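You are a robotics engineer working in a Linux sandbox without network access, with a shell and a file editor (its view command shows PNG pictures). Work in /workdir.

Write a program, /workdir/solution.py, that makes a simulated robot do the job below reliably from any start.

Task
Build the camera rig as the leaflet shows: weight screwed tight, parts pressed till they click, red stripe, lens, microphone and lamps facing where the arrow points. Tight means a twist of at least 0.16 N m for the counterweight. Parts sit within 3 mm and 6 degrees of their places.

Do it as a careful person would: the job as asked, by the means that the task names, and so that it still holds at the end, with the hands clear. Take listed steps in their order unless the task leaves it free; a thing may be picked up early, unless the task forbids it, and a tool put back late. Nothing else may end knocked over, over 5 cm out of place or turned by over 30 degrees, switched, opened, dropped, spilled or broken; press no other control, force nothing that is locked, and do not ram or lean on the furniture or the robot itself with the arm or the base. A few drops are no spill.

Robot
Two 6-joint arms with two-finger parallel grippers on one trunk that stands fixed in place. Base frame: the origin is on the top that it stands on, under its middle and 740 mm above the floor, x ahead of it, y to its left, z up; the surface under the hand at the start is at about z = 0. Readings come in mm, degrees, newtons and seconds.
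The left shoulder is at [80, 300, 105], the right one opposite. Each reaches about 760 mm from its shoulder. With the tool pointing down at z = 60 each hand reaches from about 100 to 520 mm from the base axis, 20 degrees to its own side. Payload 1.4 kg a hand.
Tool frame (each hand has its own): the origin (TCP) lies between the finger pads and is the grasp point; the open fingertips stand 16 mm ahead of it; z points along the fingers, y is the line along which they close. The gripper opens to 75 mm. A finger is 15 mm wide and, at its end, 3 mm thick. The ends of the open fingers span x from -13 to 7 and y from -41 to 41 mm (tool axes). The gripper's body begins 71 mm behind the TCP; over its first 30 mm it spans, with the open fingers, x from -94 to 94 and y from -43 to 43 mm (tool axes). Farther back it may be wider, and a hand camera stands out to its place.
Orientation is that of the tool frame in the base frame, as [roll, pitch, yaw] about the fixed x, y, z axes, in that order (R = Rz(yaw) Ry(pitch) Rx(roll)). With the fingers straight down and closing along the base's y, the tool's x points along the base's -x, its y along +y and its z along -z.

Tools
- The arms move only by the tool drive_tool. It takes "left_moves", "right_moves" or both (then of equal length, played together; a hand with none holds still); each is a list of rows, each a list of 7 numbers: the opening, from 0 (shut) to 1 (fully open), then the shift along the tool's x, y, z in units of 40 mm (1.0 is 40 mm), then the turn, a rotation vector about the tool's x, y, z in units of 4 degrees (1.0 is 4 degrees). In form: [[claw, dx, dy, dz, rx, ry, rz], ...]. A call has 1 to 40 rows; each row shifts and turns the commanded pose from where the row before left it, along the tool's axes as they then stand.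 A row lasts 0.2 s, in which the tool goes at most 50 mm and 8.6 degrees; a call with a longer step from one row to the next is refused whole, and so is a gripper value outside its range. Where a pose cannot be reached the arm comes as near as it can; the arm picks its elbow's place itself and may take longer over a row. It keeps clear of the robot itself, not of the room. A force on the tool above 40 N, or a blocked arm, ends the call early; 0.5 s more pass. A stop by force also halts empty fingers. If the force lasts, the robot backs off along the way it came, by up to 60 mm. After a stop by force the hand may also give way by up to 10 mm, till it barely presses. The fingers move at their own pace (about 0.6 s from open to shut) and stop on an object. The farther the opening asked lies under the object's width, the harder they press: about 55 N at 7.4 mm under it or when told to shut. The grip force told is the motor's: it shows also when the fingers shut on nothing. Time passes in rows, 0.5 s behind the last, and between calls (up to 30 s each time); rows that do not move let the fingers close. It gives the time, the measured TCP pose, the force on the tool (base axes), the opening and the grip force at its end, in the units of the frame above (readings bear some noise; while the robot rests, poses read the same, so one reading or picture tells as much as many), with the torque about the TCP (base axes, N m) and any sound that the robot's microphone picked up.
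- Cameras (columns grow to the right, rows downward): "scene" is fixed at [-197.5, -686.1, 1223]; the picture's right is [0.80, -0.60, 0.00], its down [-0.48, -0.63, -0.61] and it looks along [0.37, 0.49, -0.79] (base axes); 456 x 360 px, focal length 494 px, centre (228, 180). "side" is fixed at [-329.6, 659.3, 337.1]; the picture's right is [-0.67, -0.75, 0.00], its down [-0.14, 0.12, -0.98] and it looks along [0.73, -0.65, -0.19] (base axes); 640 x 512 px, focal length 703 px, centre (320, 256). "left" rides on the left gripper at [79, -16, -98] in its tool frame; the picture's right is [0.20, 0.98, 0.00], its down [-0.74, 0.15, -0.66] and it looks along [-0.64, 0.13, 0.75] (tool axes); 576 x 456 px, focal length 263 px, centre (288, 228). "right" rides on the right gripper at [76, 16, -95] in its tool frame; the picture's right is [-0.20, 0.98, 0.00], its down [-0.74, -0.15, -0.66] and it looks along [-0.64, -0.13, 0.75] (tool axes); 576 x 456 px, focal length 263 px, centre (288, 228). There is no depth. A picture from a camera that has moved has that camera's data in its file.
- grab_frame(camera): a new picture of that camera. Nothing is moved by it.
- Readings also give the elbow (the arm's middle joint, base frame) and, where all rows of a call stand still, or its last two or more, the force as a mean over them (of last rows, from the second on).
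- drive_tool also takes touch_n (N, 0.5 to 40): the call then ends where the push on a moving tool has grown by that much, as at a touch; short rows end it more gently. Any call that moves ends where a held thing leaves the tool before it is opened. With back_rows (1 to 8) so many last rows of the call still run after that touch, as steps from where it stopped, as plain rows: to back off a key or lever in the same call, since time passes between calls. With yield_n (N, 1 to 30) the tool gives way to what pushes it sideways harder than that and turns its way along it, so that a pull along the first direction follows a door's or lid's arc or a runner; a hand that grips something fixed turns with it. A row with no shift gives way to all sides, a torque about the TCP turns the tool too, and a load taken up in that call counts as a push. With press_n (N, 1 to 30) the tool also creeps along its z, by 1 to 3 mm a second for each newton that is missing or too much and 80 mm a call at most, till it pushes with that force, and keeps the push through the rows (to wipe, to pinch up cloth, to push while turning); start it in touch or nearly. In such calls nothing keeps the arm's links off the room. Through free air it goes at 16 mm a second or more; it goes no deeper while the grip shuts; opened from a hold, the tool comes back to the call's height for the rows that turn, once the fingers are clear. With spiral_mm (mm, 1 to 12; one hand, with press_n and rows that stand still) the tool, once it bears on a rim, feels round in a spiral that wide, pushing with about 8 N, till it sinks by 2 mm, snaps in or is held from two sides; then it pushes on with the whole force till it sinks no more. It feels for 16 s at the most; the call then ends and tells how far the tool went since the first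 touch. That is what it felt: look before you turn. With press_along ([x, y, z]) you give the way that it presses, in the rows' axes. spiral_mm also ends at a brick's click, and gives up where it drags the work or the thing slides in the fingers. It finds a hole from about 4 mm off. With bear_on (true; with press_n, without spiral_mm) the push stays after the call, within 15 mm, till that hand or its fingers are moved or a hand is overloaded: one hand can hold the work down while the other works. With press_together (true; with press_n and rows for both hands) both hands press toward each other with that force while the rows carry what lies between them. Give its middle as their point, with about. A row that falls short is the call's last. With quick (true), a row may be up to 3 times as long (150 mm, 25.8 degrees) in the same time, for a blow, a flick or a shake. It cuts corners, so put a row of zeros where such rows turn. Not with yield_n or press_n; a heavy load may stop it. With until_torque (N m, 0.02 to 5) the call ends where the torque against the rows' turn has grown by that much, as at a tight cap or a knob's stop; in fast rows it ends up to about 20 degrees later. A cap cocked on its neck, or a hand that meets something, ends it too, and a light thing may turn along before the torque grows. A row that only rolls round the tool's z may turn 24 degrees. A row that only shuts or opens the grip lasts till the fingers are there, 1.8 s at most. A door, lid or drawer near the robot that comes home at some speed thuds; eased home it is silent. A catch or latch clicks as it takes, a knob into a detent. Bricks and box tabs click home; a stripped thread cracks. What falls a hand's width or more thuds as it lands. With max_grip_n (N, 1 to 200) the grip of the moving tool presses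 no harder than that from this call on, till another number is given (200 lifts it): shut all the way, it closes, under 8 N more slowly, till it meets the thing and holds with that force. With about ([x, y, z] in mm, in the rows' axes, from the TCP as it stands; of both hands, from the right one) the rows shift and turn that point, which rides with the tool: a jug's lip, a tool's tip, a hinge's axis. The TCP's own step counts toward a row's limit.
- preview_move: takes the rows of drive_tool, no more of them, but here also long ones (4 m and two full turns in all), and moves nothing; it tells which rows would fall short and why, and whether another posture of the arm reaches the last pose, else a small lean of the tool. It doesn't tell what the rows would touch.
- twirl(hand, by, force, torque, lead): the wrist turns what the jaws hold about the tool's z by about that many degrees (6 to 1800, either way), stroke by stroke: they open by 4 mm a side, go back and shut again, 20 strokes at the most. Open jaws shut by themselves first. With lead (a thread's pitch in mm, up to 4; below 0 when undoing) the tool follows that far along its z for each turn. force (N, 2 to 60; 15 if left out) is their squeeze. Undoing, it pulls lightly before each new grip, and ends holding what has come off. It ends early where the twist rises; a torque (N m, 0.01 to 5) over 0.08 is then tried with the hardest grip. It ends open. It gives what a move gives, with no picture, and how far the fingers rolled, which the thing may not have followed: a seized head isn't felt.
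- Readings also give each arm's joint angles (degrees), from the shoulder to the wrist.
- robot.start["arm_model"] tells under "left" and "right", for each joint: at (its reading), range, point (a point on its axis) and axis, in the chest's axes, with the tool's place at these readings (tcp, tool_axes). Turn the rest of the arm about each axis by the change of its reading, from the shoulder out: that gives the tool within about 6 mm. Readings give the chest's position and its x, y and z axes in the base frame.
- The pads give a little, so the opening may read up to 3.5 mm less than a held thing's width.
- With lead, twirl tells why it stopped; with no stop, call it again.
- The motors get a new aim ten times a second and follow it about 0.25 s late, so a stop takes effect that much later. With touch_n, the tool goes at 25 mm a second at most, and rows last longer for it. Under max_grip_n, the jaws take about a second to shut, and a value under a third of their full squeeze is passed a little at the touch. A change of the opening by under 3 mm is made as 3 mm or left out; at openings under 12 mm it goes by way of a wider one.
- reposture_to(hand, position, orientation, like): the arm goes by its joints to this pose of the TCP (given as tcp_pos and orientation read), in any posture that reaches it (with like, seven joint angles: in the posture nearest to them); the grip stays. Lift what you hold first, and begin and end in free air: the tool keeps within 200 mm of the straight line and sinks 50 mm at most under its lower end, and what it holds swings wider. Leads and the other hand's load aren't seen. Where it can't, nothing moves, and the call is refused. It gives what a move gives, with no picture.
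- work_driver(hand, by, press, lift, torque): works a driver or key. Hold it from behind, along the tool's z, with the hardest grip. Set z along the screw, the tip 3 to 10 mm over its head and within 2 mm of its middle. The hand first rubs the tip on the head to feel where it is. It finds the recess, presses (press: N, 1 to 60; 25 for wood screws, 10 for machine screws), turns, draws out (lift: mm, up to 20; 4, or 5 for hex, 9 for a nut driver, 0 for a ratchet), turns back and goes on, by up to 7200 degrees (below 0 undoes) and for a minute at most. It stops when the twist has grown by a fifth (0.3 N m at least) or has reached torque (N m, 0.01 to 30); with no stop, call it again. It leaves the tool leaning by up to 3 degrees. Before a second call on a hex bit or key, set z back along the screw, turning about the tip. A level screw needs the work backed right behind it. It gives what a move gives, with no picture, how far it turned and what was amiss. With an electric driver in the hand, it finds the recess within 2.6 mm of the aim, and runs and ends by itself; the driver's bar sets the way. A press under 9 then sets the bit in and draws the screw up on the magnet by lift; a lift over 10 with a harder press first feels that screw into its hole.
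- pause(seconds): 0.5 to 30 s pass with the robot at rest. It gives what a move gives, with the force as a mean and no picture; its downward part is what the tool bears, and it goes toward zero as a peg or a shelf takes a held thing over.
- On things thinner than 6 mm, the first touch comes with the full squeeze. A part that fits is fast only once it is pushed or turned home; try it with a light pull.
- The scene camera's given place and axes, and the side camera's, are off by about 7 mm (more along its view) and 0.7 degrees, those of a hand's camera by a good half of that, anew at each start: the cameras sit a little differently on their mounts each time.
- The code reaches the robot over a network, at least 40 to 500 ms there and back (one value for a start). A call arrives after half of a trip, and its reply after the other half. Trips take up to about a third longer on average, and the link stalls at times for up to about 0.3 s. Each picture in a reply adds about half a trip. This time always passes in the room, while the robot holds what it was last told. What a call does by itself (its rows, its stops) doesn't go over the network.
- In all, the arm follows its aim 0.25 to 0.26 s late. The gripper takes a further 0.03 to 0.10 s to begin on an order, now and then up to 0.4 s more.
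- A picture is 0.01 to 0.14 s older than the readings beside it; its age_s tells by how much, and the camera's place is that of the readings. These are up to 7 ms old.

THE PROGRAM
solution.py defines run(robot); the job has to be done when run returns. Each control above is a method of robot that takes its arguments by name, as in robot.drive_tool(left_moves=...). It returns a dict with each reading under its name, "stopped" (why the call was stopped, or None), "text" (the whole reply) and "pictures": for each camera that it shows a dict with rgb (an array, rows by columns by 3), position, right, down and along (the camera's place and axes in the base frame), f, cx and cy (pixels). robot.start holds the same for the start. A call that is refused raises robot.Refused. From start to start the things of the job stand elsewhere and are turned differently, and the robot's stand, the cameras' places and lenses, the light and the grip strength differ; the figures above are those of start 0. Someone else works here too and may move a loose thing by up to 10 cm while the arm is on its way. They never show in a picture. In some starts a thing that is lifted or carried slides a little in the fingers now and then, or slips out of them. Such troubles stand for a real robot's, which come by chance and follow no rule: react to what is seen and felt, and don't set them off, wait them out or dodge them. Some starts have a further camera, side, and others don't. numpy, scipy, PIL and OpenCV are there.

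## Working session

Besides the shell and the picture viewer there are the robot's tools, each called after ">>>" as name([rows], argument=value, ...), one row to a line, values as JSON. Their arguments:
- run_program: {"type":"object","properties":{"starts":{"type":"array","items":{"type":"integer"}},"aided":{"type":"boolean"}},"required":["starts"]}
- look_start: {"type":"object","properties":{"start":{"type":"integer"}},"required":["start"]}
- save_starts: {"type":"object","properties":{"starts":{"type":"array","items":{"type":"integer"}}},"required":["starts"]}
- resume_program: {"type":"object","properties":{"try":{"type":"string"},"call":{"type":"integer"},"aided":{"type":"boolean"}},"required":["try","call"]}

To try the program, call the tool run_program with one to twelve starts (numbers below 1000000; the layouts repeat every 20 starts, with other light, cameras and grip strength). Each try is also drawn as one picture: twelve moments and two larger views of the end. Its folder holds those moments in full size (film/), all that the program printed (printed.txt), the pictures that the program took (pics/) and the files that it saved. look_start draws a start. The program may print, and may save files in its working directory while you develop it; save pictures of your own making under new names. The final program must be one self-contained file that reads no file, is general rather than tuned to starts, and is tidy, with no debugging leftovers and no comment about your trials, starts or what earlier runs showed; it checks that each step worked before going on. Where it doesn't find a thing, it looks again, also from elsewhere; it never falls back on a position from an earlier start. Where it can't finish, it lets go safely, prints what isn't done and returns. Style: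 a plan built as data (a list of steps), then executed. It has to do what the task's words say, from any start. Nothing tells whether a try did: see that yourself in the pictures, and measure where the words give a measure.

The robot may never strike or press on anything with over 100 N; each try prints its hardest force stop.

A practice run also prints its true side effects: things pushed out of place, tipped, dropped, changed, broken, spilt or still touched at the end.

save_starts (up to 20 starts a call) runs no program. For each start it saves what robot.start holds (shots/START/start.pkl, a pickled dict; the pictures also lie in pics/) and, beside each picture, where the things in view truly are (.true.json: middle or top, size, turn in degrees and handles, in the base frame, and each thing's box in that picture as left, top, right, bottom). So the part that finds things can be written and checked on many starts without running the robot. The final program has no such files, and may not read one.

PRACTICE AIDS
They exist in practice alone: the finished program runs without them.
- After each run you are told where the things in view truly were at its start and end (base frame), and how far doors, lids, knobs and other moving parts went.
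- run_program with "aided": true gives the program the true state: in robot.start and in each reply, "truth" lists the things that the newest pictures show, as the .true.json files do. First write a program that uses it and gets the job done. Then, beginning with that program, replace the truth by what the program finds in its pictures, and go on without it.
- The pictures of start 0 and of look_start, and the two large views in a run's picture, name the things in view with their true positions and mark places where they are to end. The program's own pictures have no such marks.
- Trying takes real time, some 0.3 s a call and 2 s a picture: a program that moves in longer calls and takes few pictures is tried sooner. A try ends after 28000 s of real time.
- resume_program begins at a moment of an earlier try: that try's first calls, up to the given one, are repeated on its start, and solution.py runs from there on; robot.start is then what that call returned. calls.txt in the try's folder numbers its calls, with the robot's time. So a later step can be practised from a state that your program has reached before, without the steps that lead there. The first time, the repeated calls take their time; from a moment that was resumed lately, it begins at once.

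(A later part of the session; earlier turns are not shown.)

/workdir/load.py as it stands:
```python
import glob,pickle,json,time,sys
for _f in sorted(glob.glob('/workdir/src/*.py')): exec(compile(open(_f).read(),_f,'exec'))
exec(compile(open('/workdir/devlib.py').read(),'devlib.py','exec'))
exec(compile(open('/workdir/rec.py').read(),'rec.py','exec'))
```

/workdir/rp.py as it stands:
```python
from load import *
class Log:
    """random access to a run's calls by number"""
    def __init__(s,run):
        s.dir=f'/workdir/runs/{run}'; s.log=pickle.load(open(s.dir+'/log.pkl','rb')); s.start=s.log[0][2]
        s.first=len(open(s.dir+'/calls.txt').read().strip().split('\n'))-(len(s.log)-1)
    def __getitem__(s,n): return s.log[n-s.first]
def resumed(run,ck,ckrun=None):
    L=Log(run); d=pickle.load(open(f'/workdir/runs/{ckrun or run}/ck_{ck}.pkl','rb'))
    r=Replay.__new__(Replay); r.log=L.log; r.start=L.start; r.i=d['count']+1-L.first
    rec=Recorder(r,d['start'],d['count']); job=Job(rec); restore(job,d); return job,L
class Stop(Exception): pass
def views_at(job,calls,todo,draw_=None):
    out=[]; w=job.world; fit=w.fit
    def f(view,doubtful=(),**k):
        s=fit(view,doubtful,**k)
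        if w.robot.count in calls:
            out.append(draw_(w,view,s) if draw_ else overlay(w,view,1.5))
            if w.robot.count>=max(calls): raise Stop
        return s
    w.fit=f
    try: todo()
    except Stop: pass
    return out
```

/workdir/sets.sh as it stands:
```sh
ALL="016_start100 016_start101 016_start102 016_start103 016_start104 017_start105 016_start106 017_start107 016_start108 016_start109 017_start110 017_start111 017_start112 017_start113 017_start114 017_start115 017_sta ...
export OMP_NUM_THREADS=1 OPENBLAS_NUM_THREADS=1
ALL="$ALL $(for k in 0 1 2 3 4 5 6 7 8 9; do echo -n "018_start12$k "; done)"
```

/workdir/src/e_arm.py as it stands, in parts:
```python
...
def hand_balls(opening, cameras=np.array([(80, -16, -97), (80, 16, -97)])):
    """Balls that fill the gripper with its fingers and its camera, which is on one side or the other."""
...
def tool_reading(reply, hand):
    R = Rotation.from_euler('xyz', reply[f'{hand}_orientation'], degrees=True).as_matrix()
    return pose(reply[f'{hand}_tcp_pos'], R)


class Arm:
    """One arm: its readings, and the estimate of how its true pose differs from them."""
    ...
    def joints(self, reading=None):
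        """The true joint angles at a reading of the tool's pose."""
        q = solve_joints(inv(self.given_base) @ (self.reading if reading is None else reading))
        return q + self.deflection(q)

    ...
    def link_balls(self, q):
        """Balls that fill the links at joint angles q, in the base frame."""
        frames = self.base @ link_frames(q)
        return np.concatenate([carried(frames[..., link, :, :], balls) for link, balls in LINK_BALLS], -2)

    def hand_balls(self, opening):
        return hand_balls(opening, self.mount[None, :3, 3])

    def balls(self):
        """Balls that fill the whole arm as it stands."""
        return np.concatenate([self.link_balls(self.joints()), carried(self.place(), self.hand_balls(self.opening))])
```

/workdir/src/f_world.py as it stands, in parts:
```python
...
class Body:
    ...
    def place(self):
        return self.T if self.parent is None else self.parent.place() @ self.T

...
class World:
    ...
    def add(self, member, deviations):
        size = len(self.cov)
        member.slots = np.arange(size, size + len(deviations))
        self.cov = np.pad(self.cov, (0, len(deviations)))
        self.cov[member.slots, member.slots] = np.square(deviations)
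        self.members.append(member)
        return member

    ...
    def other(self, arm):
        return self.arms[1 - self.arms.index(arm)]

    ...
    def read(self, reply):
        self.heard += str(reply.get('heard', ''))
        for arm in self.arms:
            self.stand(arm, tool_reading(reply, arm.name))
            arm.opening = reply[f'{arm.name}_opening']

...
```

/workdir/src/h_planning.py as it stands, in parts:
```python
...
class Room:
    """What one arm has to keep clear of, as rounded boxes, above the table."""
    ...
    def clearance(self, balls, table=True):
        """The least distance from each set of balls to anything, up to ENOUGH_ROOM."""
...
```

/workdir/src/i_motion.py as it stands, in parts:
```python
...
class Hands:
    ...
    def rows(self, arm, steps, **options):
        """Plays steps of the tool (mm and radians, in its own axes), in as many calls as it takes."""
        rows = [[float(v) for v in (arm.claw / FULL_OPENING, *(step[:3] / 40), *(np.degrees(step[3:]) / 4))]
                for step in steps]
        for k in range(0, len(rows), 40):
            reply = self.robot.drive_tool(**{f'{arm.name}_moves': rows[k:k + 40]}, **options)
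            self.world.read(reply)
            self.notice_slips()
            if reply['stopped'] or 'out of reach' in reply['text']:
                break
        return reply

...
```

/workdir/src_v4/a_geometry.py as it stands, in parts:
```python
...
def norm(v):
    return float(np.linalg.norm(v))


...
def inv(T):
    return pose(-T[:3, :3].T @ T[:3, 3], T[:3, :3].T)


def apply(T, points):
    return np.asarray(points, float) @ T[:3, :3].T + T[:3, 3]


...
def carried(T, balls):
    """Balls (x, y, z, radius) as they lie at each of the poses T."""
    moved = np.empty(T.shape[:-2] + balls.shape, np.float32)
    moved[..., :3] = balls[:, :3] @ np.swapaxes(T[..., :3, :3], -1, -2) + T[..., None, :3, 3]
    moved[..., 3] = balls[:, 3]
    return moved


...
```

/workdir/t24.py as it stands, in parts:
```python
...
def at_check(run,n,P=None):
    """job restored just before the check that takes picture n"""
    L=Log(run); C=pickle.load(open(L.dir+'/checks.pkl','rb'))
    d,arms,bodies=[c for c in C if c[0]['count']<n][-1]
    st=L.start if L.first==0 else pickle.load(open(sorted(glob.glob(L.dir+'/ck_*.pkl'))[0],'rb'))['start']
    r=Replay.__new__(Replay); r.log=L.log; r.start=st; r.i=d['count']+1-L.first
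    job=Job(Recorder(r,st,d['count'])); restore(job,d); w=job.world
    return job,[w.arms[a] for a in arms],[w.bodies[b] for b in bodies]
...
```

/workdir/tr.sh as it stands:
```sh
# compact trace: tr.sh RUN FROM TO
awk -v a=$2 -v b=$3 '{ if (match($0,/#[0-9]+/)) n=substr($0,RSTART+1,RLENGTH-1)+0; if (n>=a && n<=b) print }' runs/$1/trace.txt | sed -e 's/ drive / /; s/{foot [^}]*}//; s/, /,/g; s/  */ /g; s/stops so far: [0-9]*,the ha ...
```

```bash
cd /workdir; bash tr.sh 019_start130 580 600 200 | grep -v look;  bash tr.sh 019_start130 625 629 200 | grep -v look | grep -v WORLD
```

```text
 CHECK foot moved [-0.1,0.1,-0.0,-0.0,0.0,0.1] est [318.3,14.9,27.1,-0.0,0.1,-89.5] true [318.0,16.0,28.0] y -90.0 t 0
CHECKPOINT #580
STEP press second lamp #580
 LEG take lamp right grip 0 tilt 45 cost 8.4 #580
 #581 l 21 [229.4,499.8,233.3] F [2.2,0.9,3.0] o 0.0 {lamp 305 -99 191 y-89 t1} 
 #582 r 37 [524.7,-294.2,140.0] F [-8.6,1.9,-3.2] o 35.9 {lamp 523 -266 54 y48 t22} 
 CHECK lamp moved [-0.0,-0.0,-0.0,-0.0,-0.0,0.0] est [524.0,-267.1,54.1,15.8,15.4,47.5] true [523.0,-266.0,54.0] y 48.0 t 22
 #584 r 4 [529.9,-275.5,107.5] F [-7.8,0.5,-2.2] o 35.9 {lamp 523 -266 54 y48 t22} 
 #585 r 5 [534.7,-263.7,91.1] F [-5.1,0.1,-2.3] o 35.9 {lamp 523 -266 54 y48 t22} 
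 #586 r 1 {'max_grip_n': 200} [534.6,-263.7,91.3] F [-0.6,-0.32,-0.02] o 15.4 M [-0.02,0.01,0.0] {lamp 523 -266 54 y48 t22} 
 #587 r 4 [535.3,-264.0,113.8] F [-0.7,0.0,-1.8] o 15.4 {lamp 525 -266 76 y47 t21} 
 CHECK lamp moved [0.9,0.0,-0.0,-0.0,-0.4,0.4] est [525.3,-266.6,76.4,14.5,14.3,47.1] true [525.0,-266.0,76.0] y 47.0 t 21
 LEG put_down lamp right grip 0 tilt 45 cost 8.4 #588
 #589 r 40 [138.5,122.1,234.5] F [-0.3,-5.1,-4.7] o 15.4 {lamp 121 128 199 y62 t24} 
 #590 r 8 [248.0,224.4,123.2] F [-1.9,-12.5,-3.9] o 15.4 {lamp 247 226 84 y27 t1} 
 CHECK lamp moved [-0.0,-0.0,-0.0,-0.0,0.1,0.0] est [246.2,226.0,84.7,-0.2,0.4,26.6] true [247.0,227.0,85.0] y 27.0 t 1
 #592 r 6 [248.4,225.1,101.0] F [1.3,5.9,1.2] o 15.4 {lamp 247 227 61 y26 t1} 
 #593 r 4 [249.3,225.5,97.2] F [0.9,3.8,3.0] o 15.4 {lamp 248 228 58 y26 t0} 
 #594 r 1 [249.4,225.4,97.3] F [-0.04,0.01,0.09] o 38.4 {lamp 248 228 58 y26 t0} 
 #595 r 3 [236.5,221.4,108.9] F [0.5,0.3,-0.8] o 38.4 {lamp 248 228 58 y26 t0} 
 #596 r 4 [215.0,208.0,136.4] F [0.6,0.8,0.1] o 38.4 {lamp 248 228 58 y26 t0} 
 CHECK lamp moved [0.7,0.3,0.0,-0.0,-0.0,0.1] est [247.5,227.5,58.0,-0.0,-0.0,26.3] true [248.0,228.0,58.0] y 26.0 t 0
 LEG take lamp left grip 2 tilt 45 cost 3.2 last #597
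 #598 r 39 [219.6,-500.9,232.6] F [0.6,-1.6,3.7] o 38.4 {lamp 305 -99 191 y-89 t1} 
 #599 l 40 [195.0,205.1,89.6] F [0.4,1.4,-1.0] o 41.0 stops so far: 1 | STOP 39: the arm was blocked (arm near the robot's body) {lamp 248 228 58 y26 t0} 
 #600 l 1 [195.0,205.0,89.6] F [1.2,1.48,-0.6] o 41.0 stops so far: 1 {lamp 248 228 58 y26 t0} 
SETBACK #600 Setback('the left arm was stopped on its way')
RECOVER #600 []
 #625 r 11 [224.6,-499.7,227.7] F [0.6,0.0,-0.9] o 0.0 stops so far: 1 {lamp 305 -99 191 y-89 t1} 
CHECKPOINT #625
STEP press second lamp #625
 LEG take lamp left grip 2 tilt 45 cost 3.2 last #625
 #626 l 40 [190.3,98.2,136.7] F [-0.1,-0.7,0.9] o 41.0 stops so far: 1 {lamp 248 228 58 y26 t0} 
 #627 l 10 [198.3,207.3,85.8] F [-0.3,-2.4,0.6] o 41.0 left hand out of reach,approached as far as the arm can: row 9 (row 9: the arm would meet the robot's body; short by 10.0 mm and 0.0 degrees) | s
 #628 l 3 [198.3,207.4,85.8] F [-1.0,-1.3,0.4] o 41.0 left hand out of reach,approached as far as the arm can: row 1 (row 1: the arm would meet the robot's body; short by 6.0 mm and 0.0 degrees) | sto
 #629 l 3 [198.3,207.4,85.8] F [-1.0,-1.7,0.7] o 41.0 left hand out of reach,approached as far as the arm can: row 1 (row 1: the arm would meet the robot's body; short by 6.0 mm and 0.0 degrees) | sto
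SETBACK #629 Setback('the left arm did not get where it was sent')
RECOVER #629 []
```

```bash
cd /workdir; . ./sets.sh; cat t24.py; cat t41.py; sed -n 112,219p src/e_arm.py
```

```text
from rp import *
def at_check(run,n,P=None):
    """job restored just before the check that takes picture n"""
    L=Log(run); C=pickle.load(open(L.dir+'/checks.pkl','rb'))
    d,arms,bodies=[c for c in C if c[0]['count']<n][-1]
    st=L.start if L.first==0 else pickle.load(open(sorted(glob.glob(L.dir+'/ck_*.pkl'))[0],'rb'))['start']
    r=Replay.__new__(Replay); r.log=L.log; r.start=st; r.i=d['count']+1-L.first
    job=Job(Recorder(r,st,d['count'])); restore(job,d); w=job.world
    return job,[w.arms[a] for a in arms],[w.bodies[b] for b in bodies]
if __name__=='__main__':
    ims=[]
    for n in map(int,sys.argv[2:]):
        job,arms,bodies=at_check(sys.argv[1],n); w=job.world
        vs=[job.eyes.view(a) for a in arms]; v=vs[min(len(vs)-1,n-(w.robot.count-len(vs))-1)]
        ims.append(overlay(w,v,1.5))
    tile(ims,W=1730)
from load import *
for run in sys.argv[1:]:
    L=pickle.load(open(f'runs/{run}/log.pkl','rb'))
    for i,(n,k,r) in enumerate(L):
        if 'spiral_mm' in k:
            h='left' if 'left_moves' in k else 'right'
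            p=np.array(r[h+'_tcp_pos']); t=min((t for t in r['truth'] if NAMES.get(t['name'])),key=lambda t:norm(p-t['centre']))
            print(run[-3:],i,NAMES[t['name']][:4],'%.1fs'%(r['clock']-L[i-1][2]['clock']),extra(r).replace('the %s tool went since the first touch'%h,'')[:150], r['stopped'])

    # The unknowns: joint offsets, sag and play under gravity, and small steps of
    # the base, of the camera's mount and of the tool (whatever else is left).
    OFFSET, SAG, PLAY, BASE, MOUNT, REST = (slice(6 * i, 6 * i + 6) for i in range(6))
    REST_SPREAD = spread(0.8, 0.2)
    SPREAD = np.r_[(1.5, 1.5, 1.5, 3.5, 3, 3), (0, 0.12, 0.12, 0.4, 0.4, 0.4), (0, 0.2, 0.2, 0.25, 0.25, 0.25),
                   spread(15, 0.5), spread(4, 0.5), REST_SPREAD]

    def __init__(self, name, start):
        self.name = name
        self.side = 1 if name == 'left' else -1
        joints = np.array(start['arm_model'][name]['point']) + start['chest position']
        self.given_base = pose((*joints[0, :2], joints[1, 2]))
        self.errors = np.zeros(len(self.SPREAD))
        self.slots = self.grip = None
        self.reading = tool_reading(start, name)
        self.claw = self.opening = min(start[f'{name}_opening'], FULL_OPENING)
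        self.given_mount = inv(self.reading) @ View(start['pictures'][name]).T

    def correct(self, step):
        self.errors += step

    @property
    def base(self):
        return nudged(self.given_base, self.errors[self.BASE])

    @property
    def mount(self):
        return nudged(self.given_mount, self.errors[self.MOUNT])

    def deflection(self, q):
        torques = gravity_torques(link_frames(q))
        return (self.errors[self.OFFSET] + self.errors[self.SAG] * torques
                + self.errors[self.PLAY] * np.tanh(torques / 0.08))

    def joints(self, reading=None):
        """The true joint angles at a reading of the tool's pose."""
        q = solve_joints(inv(self.given_base) @ (self.reading if reading is None else reading))
        return q + self.deflection(q)

    def place(self, reading=None):
        """The tool's true pose."""
        return nudged(self.tool_at(self.joints(reading)), self.errors[self.REST])

    def tool_at(self, q):
        return self.base @ link_frames(q)[..., 6, :, :]

    def solve(self, T):
        return solve_joints(inv(self.base) @ T)

    def eased(self, T):
        """The tool poses T, leant outwards about the TCP as far as the wrist needs to reach them."""
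        T = T.copy()
        for _ in range(3):
            q = self.solve(T)
            excess = np.clip(q[..., 3] - min(self.errors[self.OFFSET][3], 0) - JOINT_RANGES[3, 1] + 4, 0, 15)
            heading = np.radians(q[..., 0])
            axis = np.stack([np.sin(heading), -np.cos(heading), 0 * heading], -1)
            lean = Rotation.from_rotvec((0.7 * np.radians(excess)[..., None] * axis).reshape(-1, 3))
            T[..., :3, :3] = lean.as_matrix().reshape(T[..., :3, :3].shape) @ T[..., :3, :3]
        return T

    def readings_at(self, true, margin=-np.inf):
        """What the tool's pose reads at true joint angles, which are kept within a margin of their limits."""
        q = true
        for _ in range(3):
            q = true - self.deflection(q)
        return self.given_base @ link_frames(np.clip(q, *(JOINT_RANGES + (margin, -margin)).T))[..., 6, :, :]

    def readings_for(self, T):
        """What the tool's pose reads when it truly is at T."""
        return self.readings_at(self.solve(T @ inv(nudged(np.eye(4), self.errors[self.REST]))))

    def margin(self, q):
        """Degrees to the nearest joint limit, both as read and as it truly is."""
        offset = self.errors[self.OFFSET]
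        low, high = JOINT_RANGES[:, 0] + np.maximum(offset, 0), JOINT_RANGES[:, 1] + np.minimum(offset, 0)
        return np.minimum(q - low, high - q).min(-1)

    def jacobian(self, size):
        """The tool's step for a step of each unknown."""
        frames = link_frames(self.joints())
        back = inv(frames[6])
        turns = np.radians([adjoint(back @ frames[j])[:, 3 + axis] for j, axis in enumerate(JOINT_AXES)]).T
        torques = gravity_torques(frames)
        J = np.zeros((6, size))
        J[:, self.slots] = np.hstack([turns, turns * torques, turns * np.tanh(torques / 0.08),
                                      adjoint(back), np.zeros((6, 6)), np.eye(6)])
        return J

    def lead(self, force, point):
        """The pose to aim at, so that the soft joints put a force (N) on a point that does not give way."""
        q = solve_joints(inv(self.given_base) @ self.reading)
        frames = self.base @ link_frames(self.joints())
        torques = [cross(point - frames[j, :3, 3], force) @ frames[j, :3, axis] / 1000 for j, axis in enumerate(JOINT_AXES)]
        return self.given_base @ link_frames(q + np.degrees(torques / JOINT_STIFFNESS))[6]

    def link_balls(self, q):
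        """Balls that fill the links at joint angles q, in the base frame."""
        frames = self.base @ link_frames(q)
        return np.concatenate([carried(frames[..., link, :, :], balls) for link, balls in LINK_BALLS], -2)

    def hand_balls(self, opening):
        return hand_balls(opening, self.mount[None, :3, 3])

    def balls(self):
        """Balls that fill the whole arm as it stands."""
        return np.concatenate([self.link_balls(self.joints()), carried(self.place(), self.hand_balls(self.opening))])
```

```bash
cd /workdir; . ./sets.sh; python t41.py $(cd runs; ls -d 019*) 2>&1 | cut -c1-150; grep -l "robot's body\|would meet" runs/*/trace.txt | head -20; grep -h -o "out of reach.*" runs/01[89]*/trace.txt | sed 's/[0-9.]\+/N/g' | cut -c1-130 | sort | uniq -c; python t24.py 019_start130 227 228
```

```text
130 232 weig 16.7s : [2.6, -0.2, 0.0] None
130 247 weig 17.2s : [1.0, 2.1, -1.6] None
130 443 rail 2.5s : [0.6, -0.1, -6.6] | stopped in row 6 (left hand): it sank and bears again, or is held from two sides; the commanded pose is now th
131 203 colu 2.9s : [0.5, 0.3, -15.4] | stopped in row 6 (right hand): it sank and bears again, or is held from two sides; the commanded pose is now t
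132 157 colu 4.4s : [0.0, 0.0, -15.7] | stopped in row 6 (right hand): it sank and bears again, or is held from two sides; the commanded pose is now t
134 355 lamp 3.5s : [-0.7, 0.3, -6.3] | stopped in row 6 (left hand): it sank and bears again, or is held from two sides; the commanded pose is now th
135 159 colu 5.5s : [0.0, 0.0, -15.7] | stopped in row 6 (right hand): it sank and bears again, or is held from two sides; the commanded pose is now t
136 155 colu 3.1s : [-0.8, -1.0, -15.6] | stopped in row 6 (right hand): it sank and bears again, or is held from two sides; the commanded pose is now
136 185 rail 9.0s : [-0.1, -0.5, -10.7] | heard: snap | stopped in row 6 (right hand): it sank and bears again, or is held from two sides; the command
136 342 lamp 9.3s : [0.9, 1.2, -7.0] | heard: snap | stopped in row 6 (right hand): it sank and bears again, or is held from two sides; the commanded 
137 287 micr 1.9s : [0.0, 0.4, -5.1] | stopped in row 6 (left hand): it sank and bears again, or is held from two sides; the commanded pose is now the
137 375 lamp 14.6s : [0.7, 0.5, -9.2] | heard: snap | stopped in row 6 (right hand): it sank and bears again, or is held from two sides; the commanded
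138 216 came 4.1s : [1.3, 0.3, -6.4] | stopped in row 6 (left hand): it sank and bears again, or is held from two sides; the commanded pose is now the
runs/018_start121/trace.txt
runs/019_start130/trace.txt
runs/019_start137/trace.txt
runs/019_start139/trace.txt
      1 out of reach, approached as far as the arm can: row N (row N: joint N at its end (N is at the shoulder); short by N mm and N degre
     10 out of reach, approached as far as the arm can: row N (row N: the arm would meet the other arm; short by N mm and N degrees)  {fil
      1 out of reach, approached as far as the arm can: row N (row N: the arm would meet the other arm; short by N mm and N degrees)  {lam
      4 out of reach, approached as far as the arm can: row N (row N: the arm would meet the robot's body; short by N mm and N degrees)  {
      3 out of reach, approached as far as the arm can: row N (row N: the arm would meet the robot's body; short by N mm and N degrees) | 
```

View /workdir/v/a.png

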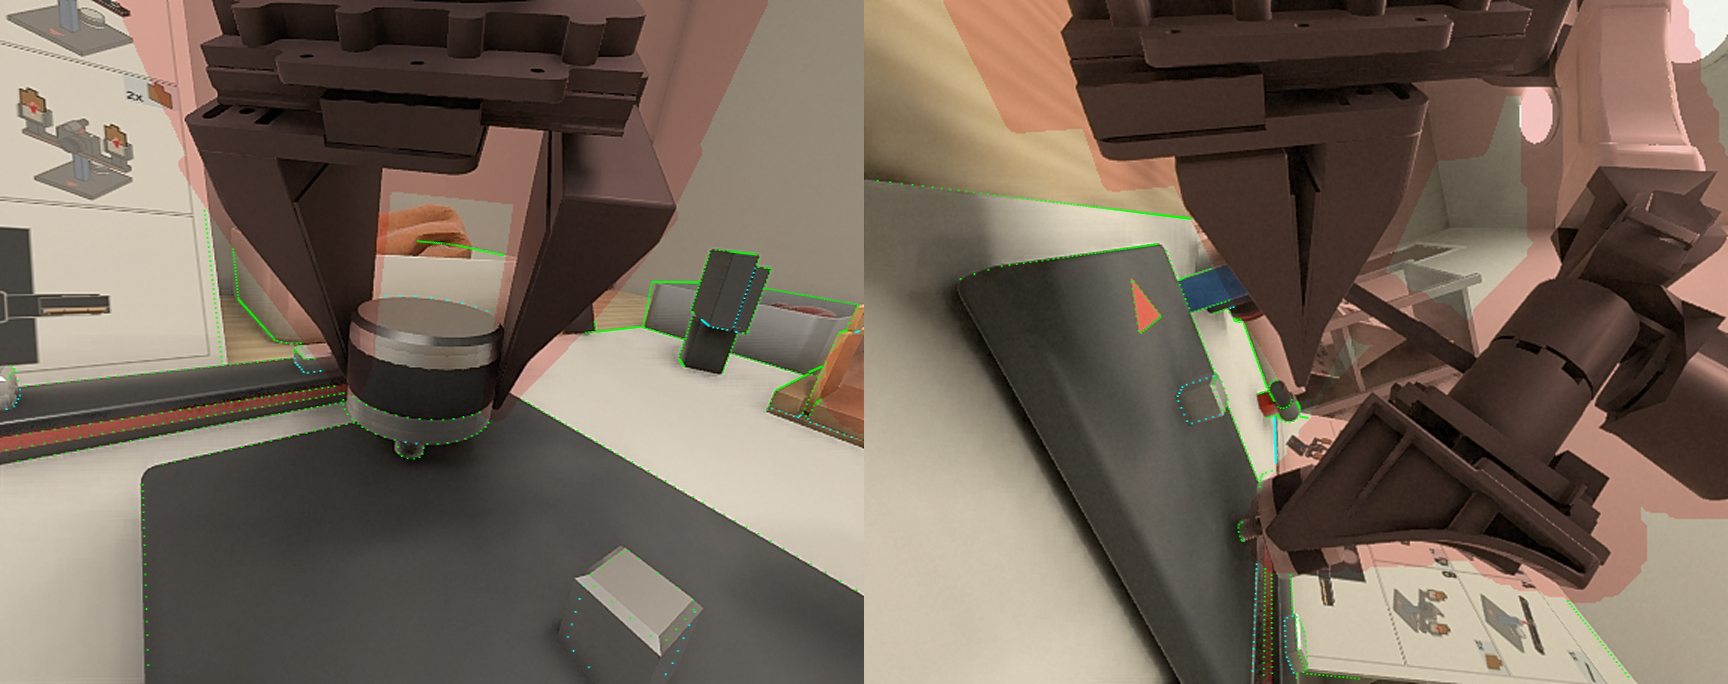

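```bash
cd /workdir; grep -n "second filter" runs/019_start137/trace.txt | head -1; grep "would meet\|force" runs/019_start13[79]/trace.txt runs/018_start121/trace.txt | sed 's/left hand out of reach, approached as far as the arm can//; s/runs.01._start//; s/trace.txt//' | cut -c1-200;  N=$(grep "STEP slide second filter" runs/019_start137/trace.txt | head -1 | sed 's/.*#//'); bash tr.sh 019_start137 $N $((N+28)) 210 | grep -v "look"
```

```text
602:STEP slide second filter #422
137/:  #378 drive r 4  [250.5, 145.3, 238.4] F [1.5, -4.4, -1.0] o 74.9 right hand out of reach, approached as far as the arm can: row 4 (row 4: the arm would meet the other arm; short by 9.0 mm and 0
137/:  #704 drive r 3  [359.2, -199.5, 79.4] F [-1.5, -4.8, 17.0] o 2.9 stops so far: 1, the hardest at 43 N | STOP 3 (right hand): the force on the tool passed its limit at 43 N (the readings are fro
137/:  #705 drive r 11  [358.5, -198.7, 78.8] F [-2.4, -5.1, 15.1] o 2.9 stops so far: 2, the hardest at 43 N | STOP 9 (right hand): the force on the tool passed its limit at 43 N (the readings are fr
139/:  #373 drive l 6  [285.7, -133.7, 345.0] F [0.7, 8.1, -4.8] o 22.6 : row 2 (row 2: the arm would meet the other arm; short by 3.0 mm and 2.0 degrees)  {filt 294 -143 296 y90 t9} {foot 318 -20 28 
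139/:  #374 drive l 5  [286.0, -133.6, 345.4] F [0.7, 2.6, -1.2] o 22.6 : row 1 (row 1: the arm would meet the other arm; short by 3.0 mm and 2.0 degrees)  {filt 294 -143 296 y90 t9} {foot 318 -20 28 
139/:  #375 drive l 5  [286.0, -133.6, 345.4] F [0.3, 3.0, -1.2] o 22.6 : row 1 (row 1: the arm would meet the other arm; short by 4.0 mm and 2.0 degrees)  {filt 294 -143 296 y90 t9} {foot 318 -20 28 
139/:  #377 drive l 5  [286.0, -133.6, 345.4] F [-0.2, 2.0, -0.8] o 22.6 : row 1 (row 1: the arm would meet the other arm; short by 4.0 mm and 2.0 degrees)  {filt 294 -143 297 y90 t9} {foot 318 -20 28
139/:  #378 drive l 5  [286.0, -133.6, 345.4] F [0.0, 1.7, -1.1] o 22.6 : row 1 (row 1: the arm would meet the other arm; short by 4.0 mm and 2.0 degrees)  {filt 294 -143 297 y90 t9} {foot 318 -20 28 
139/:  #379 drive l 5  [286.0, -133.6, 345.4] F [0.3, 1.8, -1.3] o 22.6 : row 1 (row 1: the arm would meet the other arm; short by 4.0 mm and 2.0 degrees)  {filt 294 -143 297 y90 t9} {foot 318 -20 28 
139/:  #381 drive l 5  [286.0, -133.6, 345.4] F [0.5, 1.6, -1.5] o 22.6 : row 1 (row 1: the arm would meet the other arm; short by 3.0 mm and 2.0 degrees)  {filt 294 -143 297 y90 t9} {foot 318 -20 28 
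139/:  #382 drive l 5  [286.0, -133.6, 345.4] F [-0.5, 2.4, -0.4] o 22.6 : row 1 (row 1: the arm would meet the other arm; short by 3.0 mm and 2.0 degrees)  {filt 294 -143 297 y90 t9} {foot 318 -20 28
139/:  #383 drive l 5  [286.0, -133.6, 345.4] F [0.3, 1.7, -1.7] o 22.6 : row 1 (row 1: the arm would meet the other arm; short by 4.0 mm and 2.0 degrees)  {filt 294 -143 297 y90 t9} {foot 318 -20 28 
139/:  #417 drive l 4  [258.9, -133.4, 285.4] F [1.6, 8.5, -2.4] o 37.6 : row 2 (row 2: the arm would meet the other arm; short by 6.0 mm and 1.0 degrees)  {filt 296 -134 222 y89 t0} {foot 318 -20 28 
121/:  #195 drive l 8  [240.3, 236.9, 97.6] F [1.2, 0.5, -0.8] o 25.5 : row 8 (row 8: the arm would meet the robot's body; short by 3.0 mm and 1.0 degrees)  {colu 233 234 78 y103 t8} {foot 318 30 28 y
121/:  #196 drive l 2  [240.3, 236.9, 97.6] F [0.4, 1.2, -0.2] o 25.5 : row 1 (row 1: the arm would meet the robot's body; short by 3.0 mm and 1.0 degrees)  {colu 233 234 78 y103 t8} {foot 318 30 28 y
121/:  #199 drive l 3  [239.5, 236.2, 103.2] F [-0.7, -1.0, -1.3] o 36.4 : row 2 (row 2: the arm would meet the robot's body; short by 6.0 mm and 0.0 degrees)  {colu 240 230 65 y97 t2} {foot 318 30 28
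121/:  #200 drive l 5  [239.5, 236.2, 103.2] F [0.4, -1.2, -1.5] o 36.4 : row 1 (row 1: the arm would meet the robot's body; short by 9.0 mm and 0.0 degrees)  {colu 240 230 65 y97 t2} {foot 318 30 28 
 CHECK foot moved [-0.0,-0.0,-0.0,-0.0,-0.0,-0.0] est [319.5,29.8,26.9,0.1,-0.1,-90.2] true [318.0,30.0,28.0] y -90.0 t 0
CHECKPOINT #422
STEP slide second filter #422
 LEG take filter right grip 2 tilt 30 cost 8.8 #422
 #423 l 27 [225.4,505.9,234.0] F [1.4,0.5,2.1] o 0.0 {filt 298 -84 222 y-89 t1} 
 #424 r 13 [323.5,-320.6,106.8] F [-1.6,2.8,-1.2] o 19.8 {filt 324 -260 49 y-90 t0} 
 CHECK filter moved [-0.0,-0.0,-0.0,-0.0,0.0,-0.0] est [323.7,-260.4,49.2,0.1,-0.1,-90.2] true [324.0,-260.0,49.0] y -90.0 t 0
 #426 r 3 [323.6,-303.3,75.4] F [0.0,-0.8,0.8] o 19.8 {filt 324 -260 49 y-90 t0} 
 #427 r 6 [322.9,-292.6,57.0] F [0.7,-0.1,1.5] o 19.8 {filt 324 -260 49 y-90 t0} 
 #428 r 1 {'max_grip_n': 200} [323.1,-292.1,56.8] F [1.23,-1.55,0.16] o 2.9 M [-0.02,0.05,0.0] {filt 323 -260 49 y-90 t0} 
 #429 r 4 [323.6,-292.1,71.0] F [-0.6,-0.8,-2.0] o 2.9 {filt 324 -260 63 y-90 t0} 
 #430 r 3 [322.7,-293.4,94.0] F [1.5,-2.2,-0.5] o 2.9 {filt 323 -260 86 y-90 t1} 
 CHECK filter moved [-1.1,-0.1,0.4,-0.1,0.4,0.0] est [322.9,-261.3,86.5,-0.3,0.7,-89.9] true [323.0,-260.0,86.0] y -90.0 t 1
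 LEG hand_over filter right grip 2 tilt 30 cost 8.8 #431
 #432 r 15 [360.8,-52.8,309.6] F [4.6,-1.2,1.8] o 2.9 {filt 359 -28 297 y-48 t52} 
 #433 l 26 [306.1,-21.4,355.3] F [1.5,-2.4,3.0] o 28.2 {filt 358 -28 298 y-48 t52} 
 CHECK filter moved [22.8,2.5,11.9,1.7,-40.0,0.5] est [357.5,-30.6,302.1,49.4,-8.7,-78.2] true [358.0,-28.0,298.0] y -48.0 t 52
 LEG hand_over filter right grip 2 tilt 70 cost 6.0 #434
 #435 l 26 [225.7,506.5,235.9] F [1.2,1.5,2.2] o 28.2 {filt 358 -28 298 y-48 t52} 
 #436 r 27 [259.5,-148.1,128.6] F [3.2,-0.7,0.5] o 2.9 {filt 250 -135 100 y-30 t72} 
 #437 l 38 [159.0,-138.2,155.9] F [0.5,-0.8,2.2] o 44.2 {filt 249 -135 100 y-30 t72} 
 CHECK filter moved [-0.0,-0.0,-0.0,-0.0,-0.0,0.0] est [246.5,-137.6,102.9,100.1,-37.9,-79.0] true [249.0,-135.0,100.0] y -30.0 t 72
 #439 l 4 [186.4,-146.7,130.3] F [0.3,3.0,-0.7] o 44.2 {filt 249 -135 100 y-30 t72} 
 #440 l 6 [203.0,-152.9,116.9] F [-0.1,-0.5,1.6] o 44.2 {filt 249 -135 100 y-30 t72} 
 #441 l 1 {'max_grip_n': 200} [202.4,-153.3,113.9] F [-0.25,0.64,-0.26] o 0.0 M [0.02,0.06,-0.06] {filt 251 -134 100 y-31 t73} 
 #442 l 1 [202.1,-153.3,114.0] F [-0.49,-0.99,-0.64] o 44.8 {filt 251 -134 101 y-31 t73} 
 #443 l 3 [188.2,-147.3,125.3] F [-1.1,-6.5,-1.0] o 44.8 {filt 251 -134 101 y-31 t73} 
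 #444 l 3 [159.0,-138.3,144.3] F [0.2,0.7,-1.5] o 44.8 {filt 251 -134 100 y-31 t73} 
SETBACK #444 Setback('the fingers shut to 0.0 mm on the filter')
RECOVER #444 ['filter']
 #445 l 7 [158.0,-138.6,176.8] F [1.3,2.5,-1.3] o 44.8 {filt 251 -134 100 y-31 t73} 
 #446 r 7 [259.2,-148.5,172.8] F [0.2,0.5,-2.0] o 2.9 {filt 249 -134 144 y-30 t73} 
 #447 r 25 [245.2,-512.7,243.8] F [1.6,-1.0,1.5] o 2.9 {filt 242 -491 209 y-51 t61} 
 #448 l 40 [336.3,284.7,223.3] F [3.6,0.1,2.0] o 0.0 {filt 298 -84 222 y-89 t1} 
 #449 l 2 [323.9,303.6,208.3] F [-0.2,0.0,1.0] o 0.0 {filt 298 -84 222 y-89 t1} 
```

```bash
cd /workdir; . ./sets.sh; python t24.py 019_start137 431 434; grep -n "heard" runs/019_start137/trace.txt | cut -c1-200 | tail -5
```

```text
352:  #267 drive l 2  [301.2, 32.4, 221.9] F [-3.4, 5.2, 21.6] o 0.0 heard: snap  {came 284 29 180 y-89 t0} {foot 318 30 28 y-90 t0}
393:  #292 drive l 2  [295.3, 30.7, 241.6] F [-6.2, -0.5, 17.4] o 28.5 heard: snap  {micr 297 30 232 y-91 t1} {foot 318 30 28 y-90 t0}
467:  #337 drive r 2  [304.7, -84.1, 245.6] F [-0.1, -3.7, 8.1] o 15.4 heard: snap  {lamp 306 -85 192 y-90 t1} {foot 318 30 28 y-90 t0}
531:  #375 drive r 6 {'press_n': 8, 'spiral_mm': 7} [293.3, 147.2, 222.6] F [-2.78, -2.21, 8.33] o 69.4 M [-0.05, 0.44, -0.03] the right tool went since the first touch: [0.7, 0.5, -9.2] | heard: snap
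726:  #521 drive l 40  [288.6, -69.2, 286.0] F [-0.4, 0.7, 0.7] o 38.1 heard: pop, thud  {filt 298 -84 222 y-89 t0} {foot 318 30 28 y-90 t0}
```

View /workdir/v/a.png

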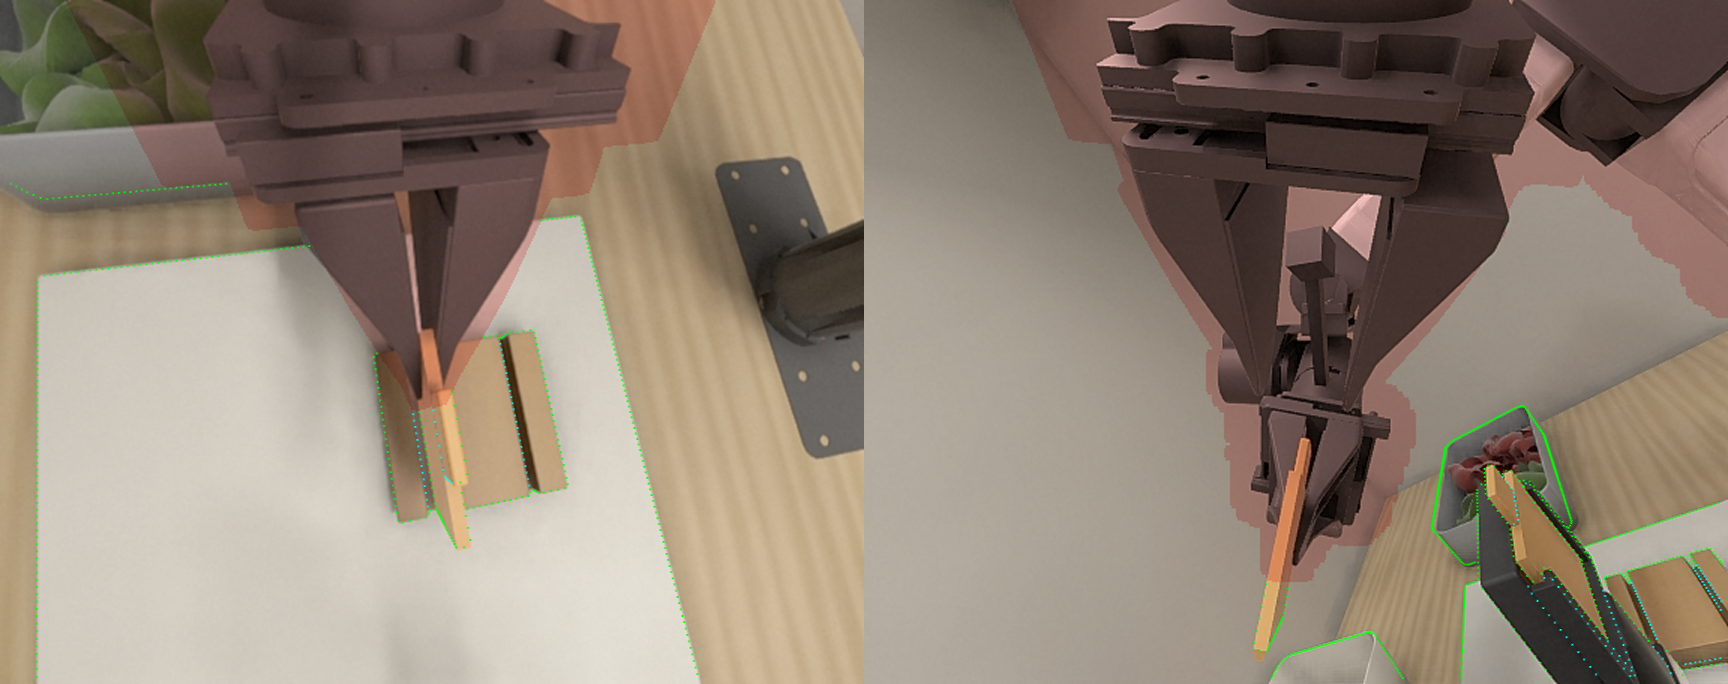

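```bash
cd /workdir; . ./sets.sh; cat t48.py; bash tr.sh 019_start137 517 522 200 | grep -v WORLD;  grep WORLD runs/019_start137/trace.txt | sed -n 3p | cut -c1-700; cat > t56.py <<'E'
from t24 import *
def state(run,n):
    L=Log(run); job,_,_=at_check(run,n); w=job.world
    for i in range(job.world.robot.count+1,n+1):
        if L.log[i][0]!='grab_frame': w.read(L.log[i][2])
    return job,w
if __name__=='__main__':
  for run,n,h in [('019_start130',627,0),('019_start130',599,0),('018_start121',195,0),('018_start121',199,0),('019_start139',375,0),('019_start139',417,0),('019_start137',378,1)]:
    job,w=state(run,n); arm=w.arms[h]; o=w.other(arm); q=arm.joints(); R=Room(w,arm,w.bodies,alone=True)
    hb=carried(arm.place(),arm.hand_balls(arm.opening)); lb=arm.link_balls(q); out=[]
    for k,b in enumerate(R.boxes):
        r=copy.copy(R); r.boxes=[b]; out.append('%.0f/%.0f'%(r.clearance(hb[None],False)[0],r.clearance(lb[None],False)[0]))
    A,B=arm.balls(),o.balls(); D=np.linalg.norm(A[:,None,:3]-B[:,:3],axis=2)-A[:,None,3]-B[:,3]; i,j=np.unravel_index(D.argmin(),D.shape)
    H=np.linalg.norm(hb[:,None,:3]-lb[:4,:3],axis=2)-hb[:,None,3]-lb[:4,3]
    print(run,n,q.round(),out,'own upper %.0f'%H.min(),'arms %.0f'%D.min(),apply(inv(arm.place()),A[i,:3]).round(),apply(inv(o.place()),B[j,:3]).round(), 'cam',(arm.place()@arm.mount)[:3,3].round())
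E
python t56.py
```

```text
from t24 import *
import cal
run,ck,n=sys.argv[1],int(sys.argv[2]),int(sys.argv[3])
job,L=resumed(run,ck); w=job.world
for i in range(ck+1,n):
    if L[i][0]!='grab_frame': w.read(L[i][2])
k=L[n][1]; arm=w.arms['right_moves' in k]; T=arm.reading; Q=[arm.joints()]
for row in k[arm.name+'_moves']: T=nudged(T,np.r_[np.array(row[1:4])*40,np.radians(np.array(row[4:])*4)]); Q.append(arm.joints(T))
Q=np.array(Q); R=Room(w,arm); print(R.arm_clearance(Q,job.hands.burden(arm)).round()); print(Q[::8].round()); print(arm.tool_at(Q[::4])[:,:3,3].round().tolist())
b=w.held_by(arm); print(b and rpy(b.place()),b and b.middle()); print(cal.world_line(w))
 #517 r 19 [384.3,-336.8,211.5] F [-2.4,0.1,-1.6] o 2.9 {filt 380 -318 182 y-79 t46} 
 #518 look r boar:162/1.00 stan:66/0.64
 #519 r 10 [244.9,-513.7,244.8] F [2.4,-1.9,2.8] o 2.9 {filt 243 -495 209 y-51 t65} 
CHECKPOINT #519
STEP slide second filter #519
 LEG hand_over filter right grip 2 tilt 91 cost 6.0 #519
 #520 r 26 [356.6,-139.6,297.2] F [3.2,-0.9,2.7] o 2.9 {filt 365 -109 278 y-80 t43} 
 #521 l 40 [288.6,-69.2,286.0] F [-0.4,0.7,0.7] o 38.1 heard: pop,thud {filt 298 -84 222 y-89 t0} 
 #522 l 1 [289.0,-64.2,287.5] F [0.5,0.2,3.0] o 38.1 {filt 298 -84 222 y-89 t0} 
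WORLD foot[319, 30, 27, 0, 0, -90] boar[354, 30, 5, 0, 0, 90] stan[299, -261, 18, 0, 0, -90] filt[299, -84, 222, 1, -1, -90] filt[242, -492, 212, -178, -58, 130] leaf[607, 261, 133, 0, 0, -90] laun[648, -124, 36, 0, 0, -91] towe[435, 578, 31, 0, 0, 90] napk[439, -554, 31, 0, 0, 90] colu[304, 30, 82, 0, 0, -89] rail[304, 30, 141, 0, 0, -89] came[285, 30, 181, 0, 0, -89] lamp[306, -85, 192, 0, 0, -90] lamp[302, 146, 191, 0, 0, -88] micr[298, 30, 232, 0, 0, -91] weig[382, 30, 43, 0, 0, -91]
019_start130 627 [-87. -12. 130.  83. -39.  59.] ['25/25', '25/25', '25/22', '25/25'] own upper 80 arms 294 [ -12.   37. -224.] [ 220.    1. -218.] cam [177. 215. 212.]
019_start130 599 [-89. -11. 129.  84. -39.  57.] ['25/25', '25/25', '25/22', '25/25'] own upper 77 arms 288 [ -13.   38. -224.] [ 220.    2. -215.] cam [173. 212. 216.]
018_start121 195 [-83. -12. 153.  53. -75.  72.] ['25/25', '25/25', '11/22', '25/25'] own upper 43 arms 367 [ -62.   55. -166.] [ 247.    0. -116.] cam [140. 243. 202.]
018_start121 199 [-84. -12. 152.  57. -75.  69.] ['25/25', '25/25', '11/22', '25/25'] own upper 42 arms 367 [ -24.   47. -176.] [ 247.    0. -116.] cam [138. 242. 207.]
019_start139 375 [-82.  36.  28.  89. -62. 109.] ['25/25', '25/25', '25/22', '25/25'] own upper 181 arms 37 [ -25.   55. -166.] [ 207.    2. -267.] cam [231. -96. 446.]
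019_start139 417 [-86.  35.  42.  90. -63. 102.] ['25/25', '25/25', '25/23', '25/25'] own upper 181 arms 13 [ -32.   56. -166.] [ 220.    2. -218.] cam [ 206. -109.  390.]
019_start137 378 [ 88.  36.  50.  86.  65. -99.] ['25/25', '25/25', '25/25', '25/23'] own upper 185 arms 15 [ -35.  -57. -166.] [ 233.    0. -167.] cam [201. 129. 349.]
```

```bash
cd /workdir; . ./sets.sh; cat > t57.py <<'E'
from t56 import *
def show(run,n,h):
    job,w=state(run,n); arm=w.arms[h]; q=arm.joints(); A=arm.balls(); o=w.other(arm)
    d=np.hypot(A[:,0],A[:,1])-A[:,3]; i=d.argmin(); 
    e=np.hypot(A[14:,0]-80,A[14:,1]-300*arm.side)-A[14:,3]; j=e.argmin()
    print(run,n,q.round(),'axis %.0f'%d[i],i,A[i].round(),'own column %.0f'%e[j],A[14+j].round())
for a in [('019_start130',627,0),('019_start130',599,0),('018_start121',195,0),('018_start121',199,0)]: show(*a)
# least distances seen without complaint
best=[]
for run in sorted(glob.glob('runs/01[89]_*')):
    L=pickle.load(open(run+'/log.pkl','rb')); arms=[Arm(n,L[0][2]) for n in('left','right')]
    for i,(n,k,r) in enumerate(L):
        if n=='drive_tool' and 'would meet' not in r['text']:
            arm=arms['right_moves' in k]; arm.reading=tool_reading(r,arm.name); arm.opening=r[arm.name+'_opening']; A=arm.balls(); B=arms[1-arms.index(arm)].balls()
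            d=np.hypot(A[:,0],A[:,1])-A[:,3]; e=np.hypot(A[14:,0]-80,A[14:,1]-300*arm.side)-A[14:,3]; e[A[14:,2]>260]=999
            best.append((d.min(),e.min(),run[-3:],i,A[d.argmin()].round().tolist(),A[14+e.argmin()].round().tolist()))
for k in (0,1):
    for b in sorted(best,key=lambda b:b[k])[:7]: print(round(b[k]),b[2:4],b[4+k])
E
python t57.py; python t48.py 019_start137 519 521 | cut -c1-400 | head -12
```

```text
019_start130 627 [-87. -12. 130.  83. -39.  59.] axis 66 13 [ 67.  85. 152.  42.] own column 90 [126. 205. 121.  16.]
019_start130 599 [-89. -11. 129.  84. -39.  57.] axis 61 13 [ 62.  83. 153.  42.] own column 90 [122. 202. 124.  16.]
018_start121 195 [-83. -12. 153.  53. -75.  72.] axis 115 13 [ 62. 144.  81.  42.] own column 55 [133. 242. 213.  24.]
018_start121 199 [-84. -12. 152.  57. -75.  69.] axis 114 13 [ 60. 144.  82.  42.] own column 54 [132. 241. 218.  24.]
-28 ('124', 266) [9.0, -11.0, 366.0, 42.0]
-25 ('124', 147) [16.0, -4.0, 359.0, 42.0]
-22 ('129', 323) [2.0, 1.0, 376.0, 24.0]
-21 ('137', 445) [13.0, -14.0, 332.0, 40.0]
-20 ('134', 345) [-22.0, 1.0, 395.0, 42.0]
-19 ('137', 437) [13.0, -16.0, 314.0, 40.0]
-19 ('124', 638) [19.0, -9.0, 323.0, 40.0]
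46 ('121', 186) [146.0, 277.0, 169.0, 24.0]
46 ('121', 189) [147.0, 278.0, 113.0, 24.0]
47 ('134', 216) [142.0, 296.0, 109.0, 16.0]
47 ('121', 188) [147.0, 279.0, 134.0, 24.0]
47 ('121', 191) [147.0, 278.0, 137.0, 24.0]
47 ('121', 190) [147.0, 277.0, 114.0, 24.0]
48 ('134', 215) [144.0, 306.0, 128.0, 16.0]
[ 20.  20.  20.  20.  20.  20.  20.  21.  21.  21.  21.  21.  21.  21.  21.  21.  21.  18.  11.  14.  21.  16.  13.   6.  -7. -16. -13.  -4.   8.  22.  22.  22.  22.  22.  17.
   6.  -2. -10. -18. -24. -18.]
[[ 50. -15.  81.  84.  -0.  -0.]
 [ 27. -14.  84.  75.  -4.  -4.]
 [-14. -13.  89.  58. -10. -10.]
 [-49. -12.  94.  43. -16. -16.]
 [-73. -11.  98.  30. -21. -20.]
 [-73.  -6. 119. -40. -48. -20.]]
[[230.0, 506.0, 236.0], [239.0, 502.0, 235.0], [321.0, 444.0, 233.0], [380.0, 352.0, 232.0], [402.0, 244.0, 232.0], [387.0, 135.0, 233.0], [338.0, 37.0, 234.0], [262.0, -43.0, 235.0], [221.0, -78.0, 237.0], [264.0, -98.0, 262.0], [289.0, -70.0, 285.0]]
None None
foot[319, 30, 27, 0, 0, -90] boar[354, 30, 5, 0, 0, 90] stan[299, -261, 18, 0, 0, -90] filt[299, -84, 222, 1, -1, -90] filt[364, -112, 283, 53, -32, -121] leaf[607, 261, 133, 0, 0, -90] laun[648, -124, 36, 0, 0, -91] towe[435, 578, 31, 0, 0, 90] napk[439, -554, 31, 0, 0, 90] colu[304, 30, 82, 0, 0, -89] rail[304, 30, 141, 0, 0, -89] came[285, 30, 181, 0, 0, -89] lamp[306, -85, 192, 0, 0, -90] lamp
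```

```bash
cd /workdir; . ./sets.sh; cat > t57.py <<'E'
from t56 import *
def seg(A,a,b):
    a,b=np.array(a,float),np.array(b,float); t=np.clip((A[:,:3]-a)@(b-a)/((b-a)@(b-a)),0,1); return np.linalg.norm(A[:,:3]-a-t[:,None]*(b-a),axis=1)-A[:,3]
def ds(arm):
    A=arm.balls()[6:]; return [seg(A,(80,-200,105),(80,200,105)),seg(A,(0,0,105),(53,200*arm.side,105)),seg(A,(0,0,0),(0,0,160)),seg(A,(80,300*arm.side,0),(80,300*arm.side,200))],A
for run,n in [('019_start130',627),('019_start130',599),('018_start121',195),('018_start121',199)]:
    job,w=state(run,n); D,A=ds(w.arms[0]); print([(round(d.min()),A[d.argmin()].round().astype(int).tolist()) for d in D])
best=[]
for run in sorted(glob.glob('runs/01[89]_*')):
    L=pickle.load(open(run+'/log.pkl','rb')); arms=[Arm(n,L[0][2]) for n in('left','right')]
    for i,(n,k,r) in enumerate(L):
        if n=='drive_tool' and 'would meet' not in r['text'] and 'body' not in r['text']:
            arm=arms['right_moves' in k]; arm.reading=tool_reading(r,arm.name); arm.opening=r[arm.name+'_opening']; D,A=ds(arm)
            best.append([(round(d.min()),run[-3:],i,A[d.argmin()].round().astype(int).tolist()) for d in D])
for k in range(4):
    seen=set(); print([b[k] for b in sorted(best,key=lambda b:b[k]) if not (b[k][1] in seen or seen.add(b[k][1]))][:5])
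E
python t57.py
```

```text
[(-12, [86, 150, 97, 22]), (22, [67, 85, 152, 42]), (66, [67, 85, 152, 42]), (90, [126, 205, 121, 16])]
[(-16, [83, 147, 100, 22]), (20, [62, 83, 153, 42]), (61, [62, 83, 153, 42]), (90, [122, 202, 124, 16])]
[(-16, [60, 156, 122, 42]), (-23, [42, 198, 98, 35]), (115, [62, 144, 81, 42]), (52, [52, 222, 239, 40])]
[(-17, [65, 202, 96, 35]), (-24, [41, 197, 102, 35]), (114, [60, 144, 82, 42]), (56, [52, 218, 241, 40])]
[(-39, '121', 193, [81, 140, 108, 42]), (-18, '130', 660, [82, 149, 102, 22]), (-15, '137', 439, [81, -159, 105, 16]), (-13, '134', 43, [77, -123, 104, 16]), (-12, '128', 377, [91, -175, 100, 24])]
[(-26, '121', 198, [58, 202, 98, 35]), (-19, '123', 302, [35, 129, 110, 24]), (-6, '125', 42, [40, -137, 108, 11]), (-4, '138', 207, [48, 106, 102, 24]), (2, '128', 466, [66, -163, 141, 40])]
[(19, '121', 335, [37, 4, 182, 24]), (22, '137', 569, [29, -6, 183, 16]), (30, '126', 51, [36, -34, 202, 35]), (35, '132', 249, [38, -26, 197, 24]), (36, '129', 149, [52, -11, 188, 24])]
[(38, '121', 193, [68, 242, 251, 40]), (47, '134', 216, [142, 296, 109, 16]), (49, '123', 434, [108, 224, 236, 40]), (53, '120', 377, [157, -303, 193, 24]), (56, '138', 422, [78, -342, 287, 40])]
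```

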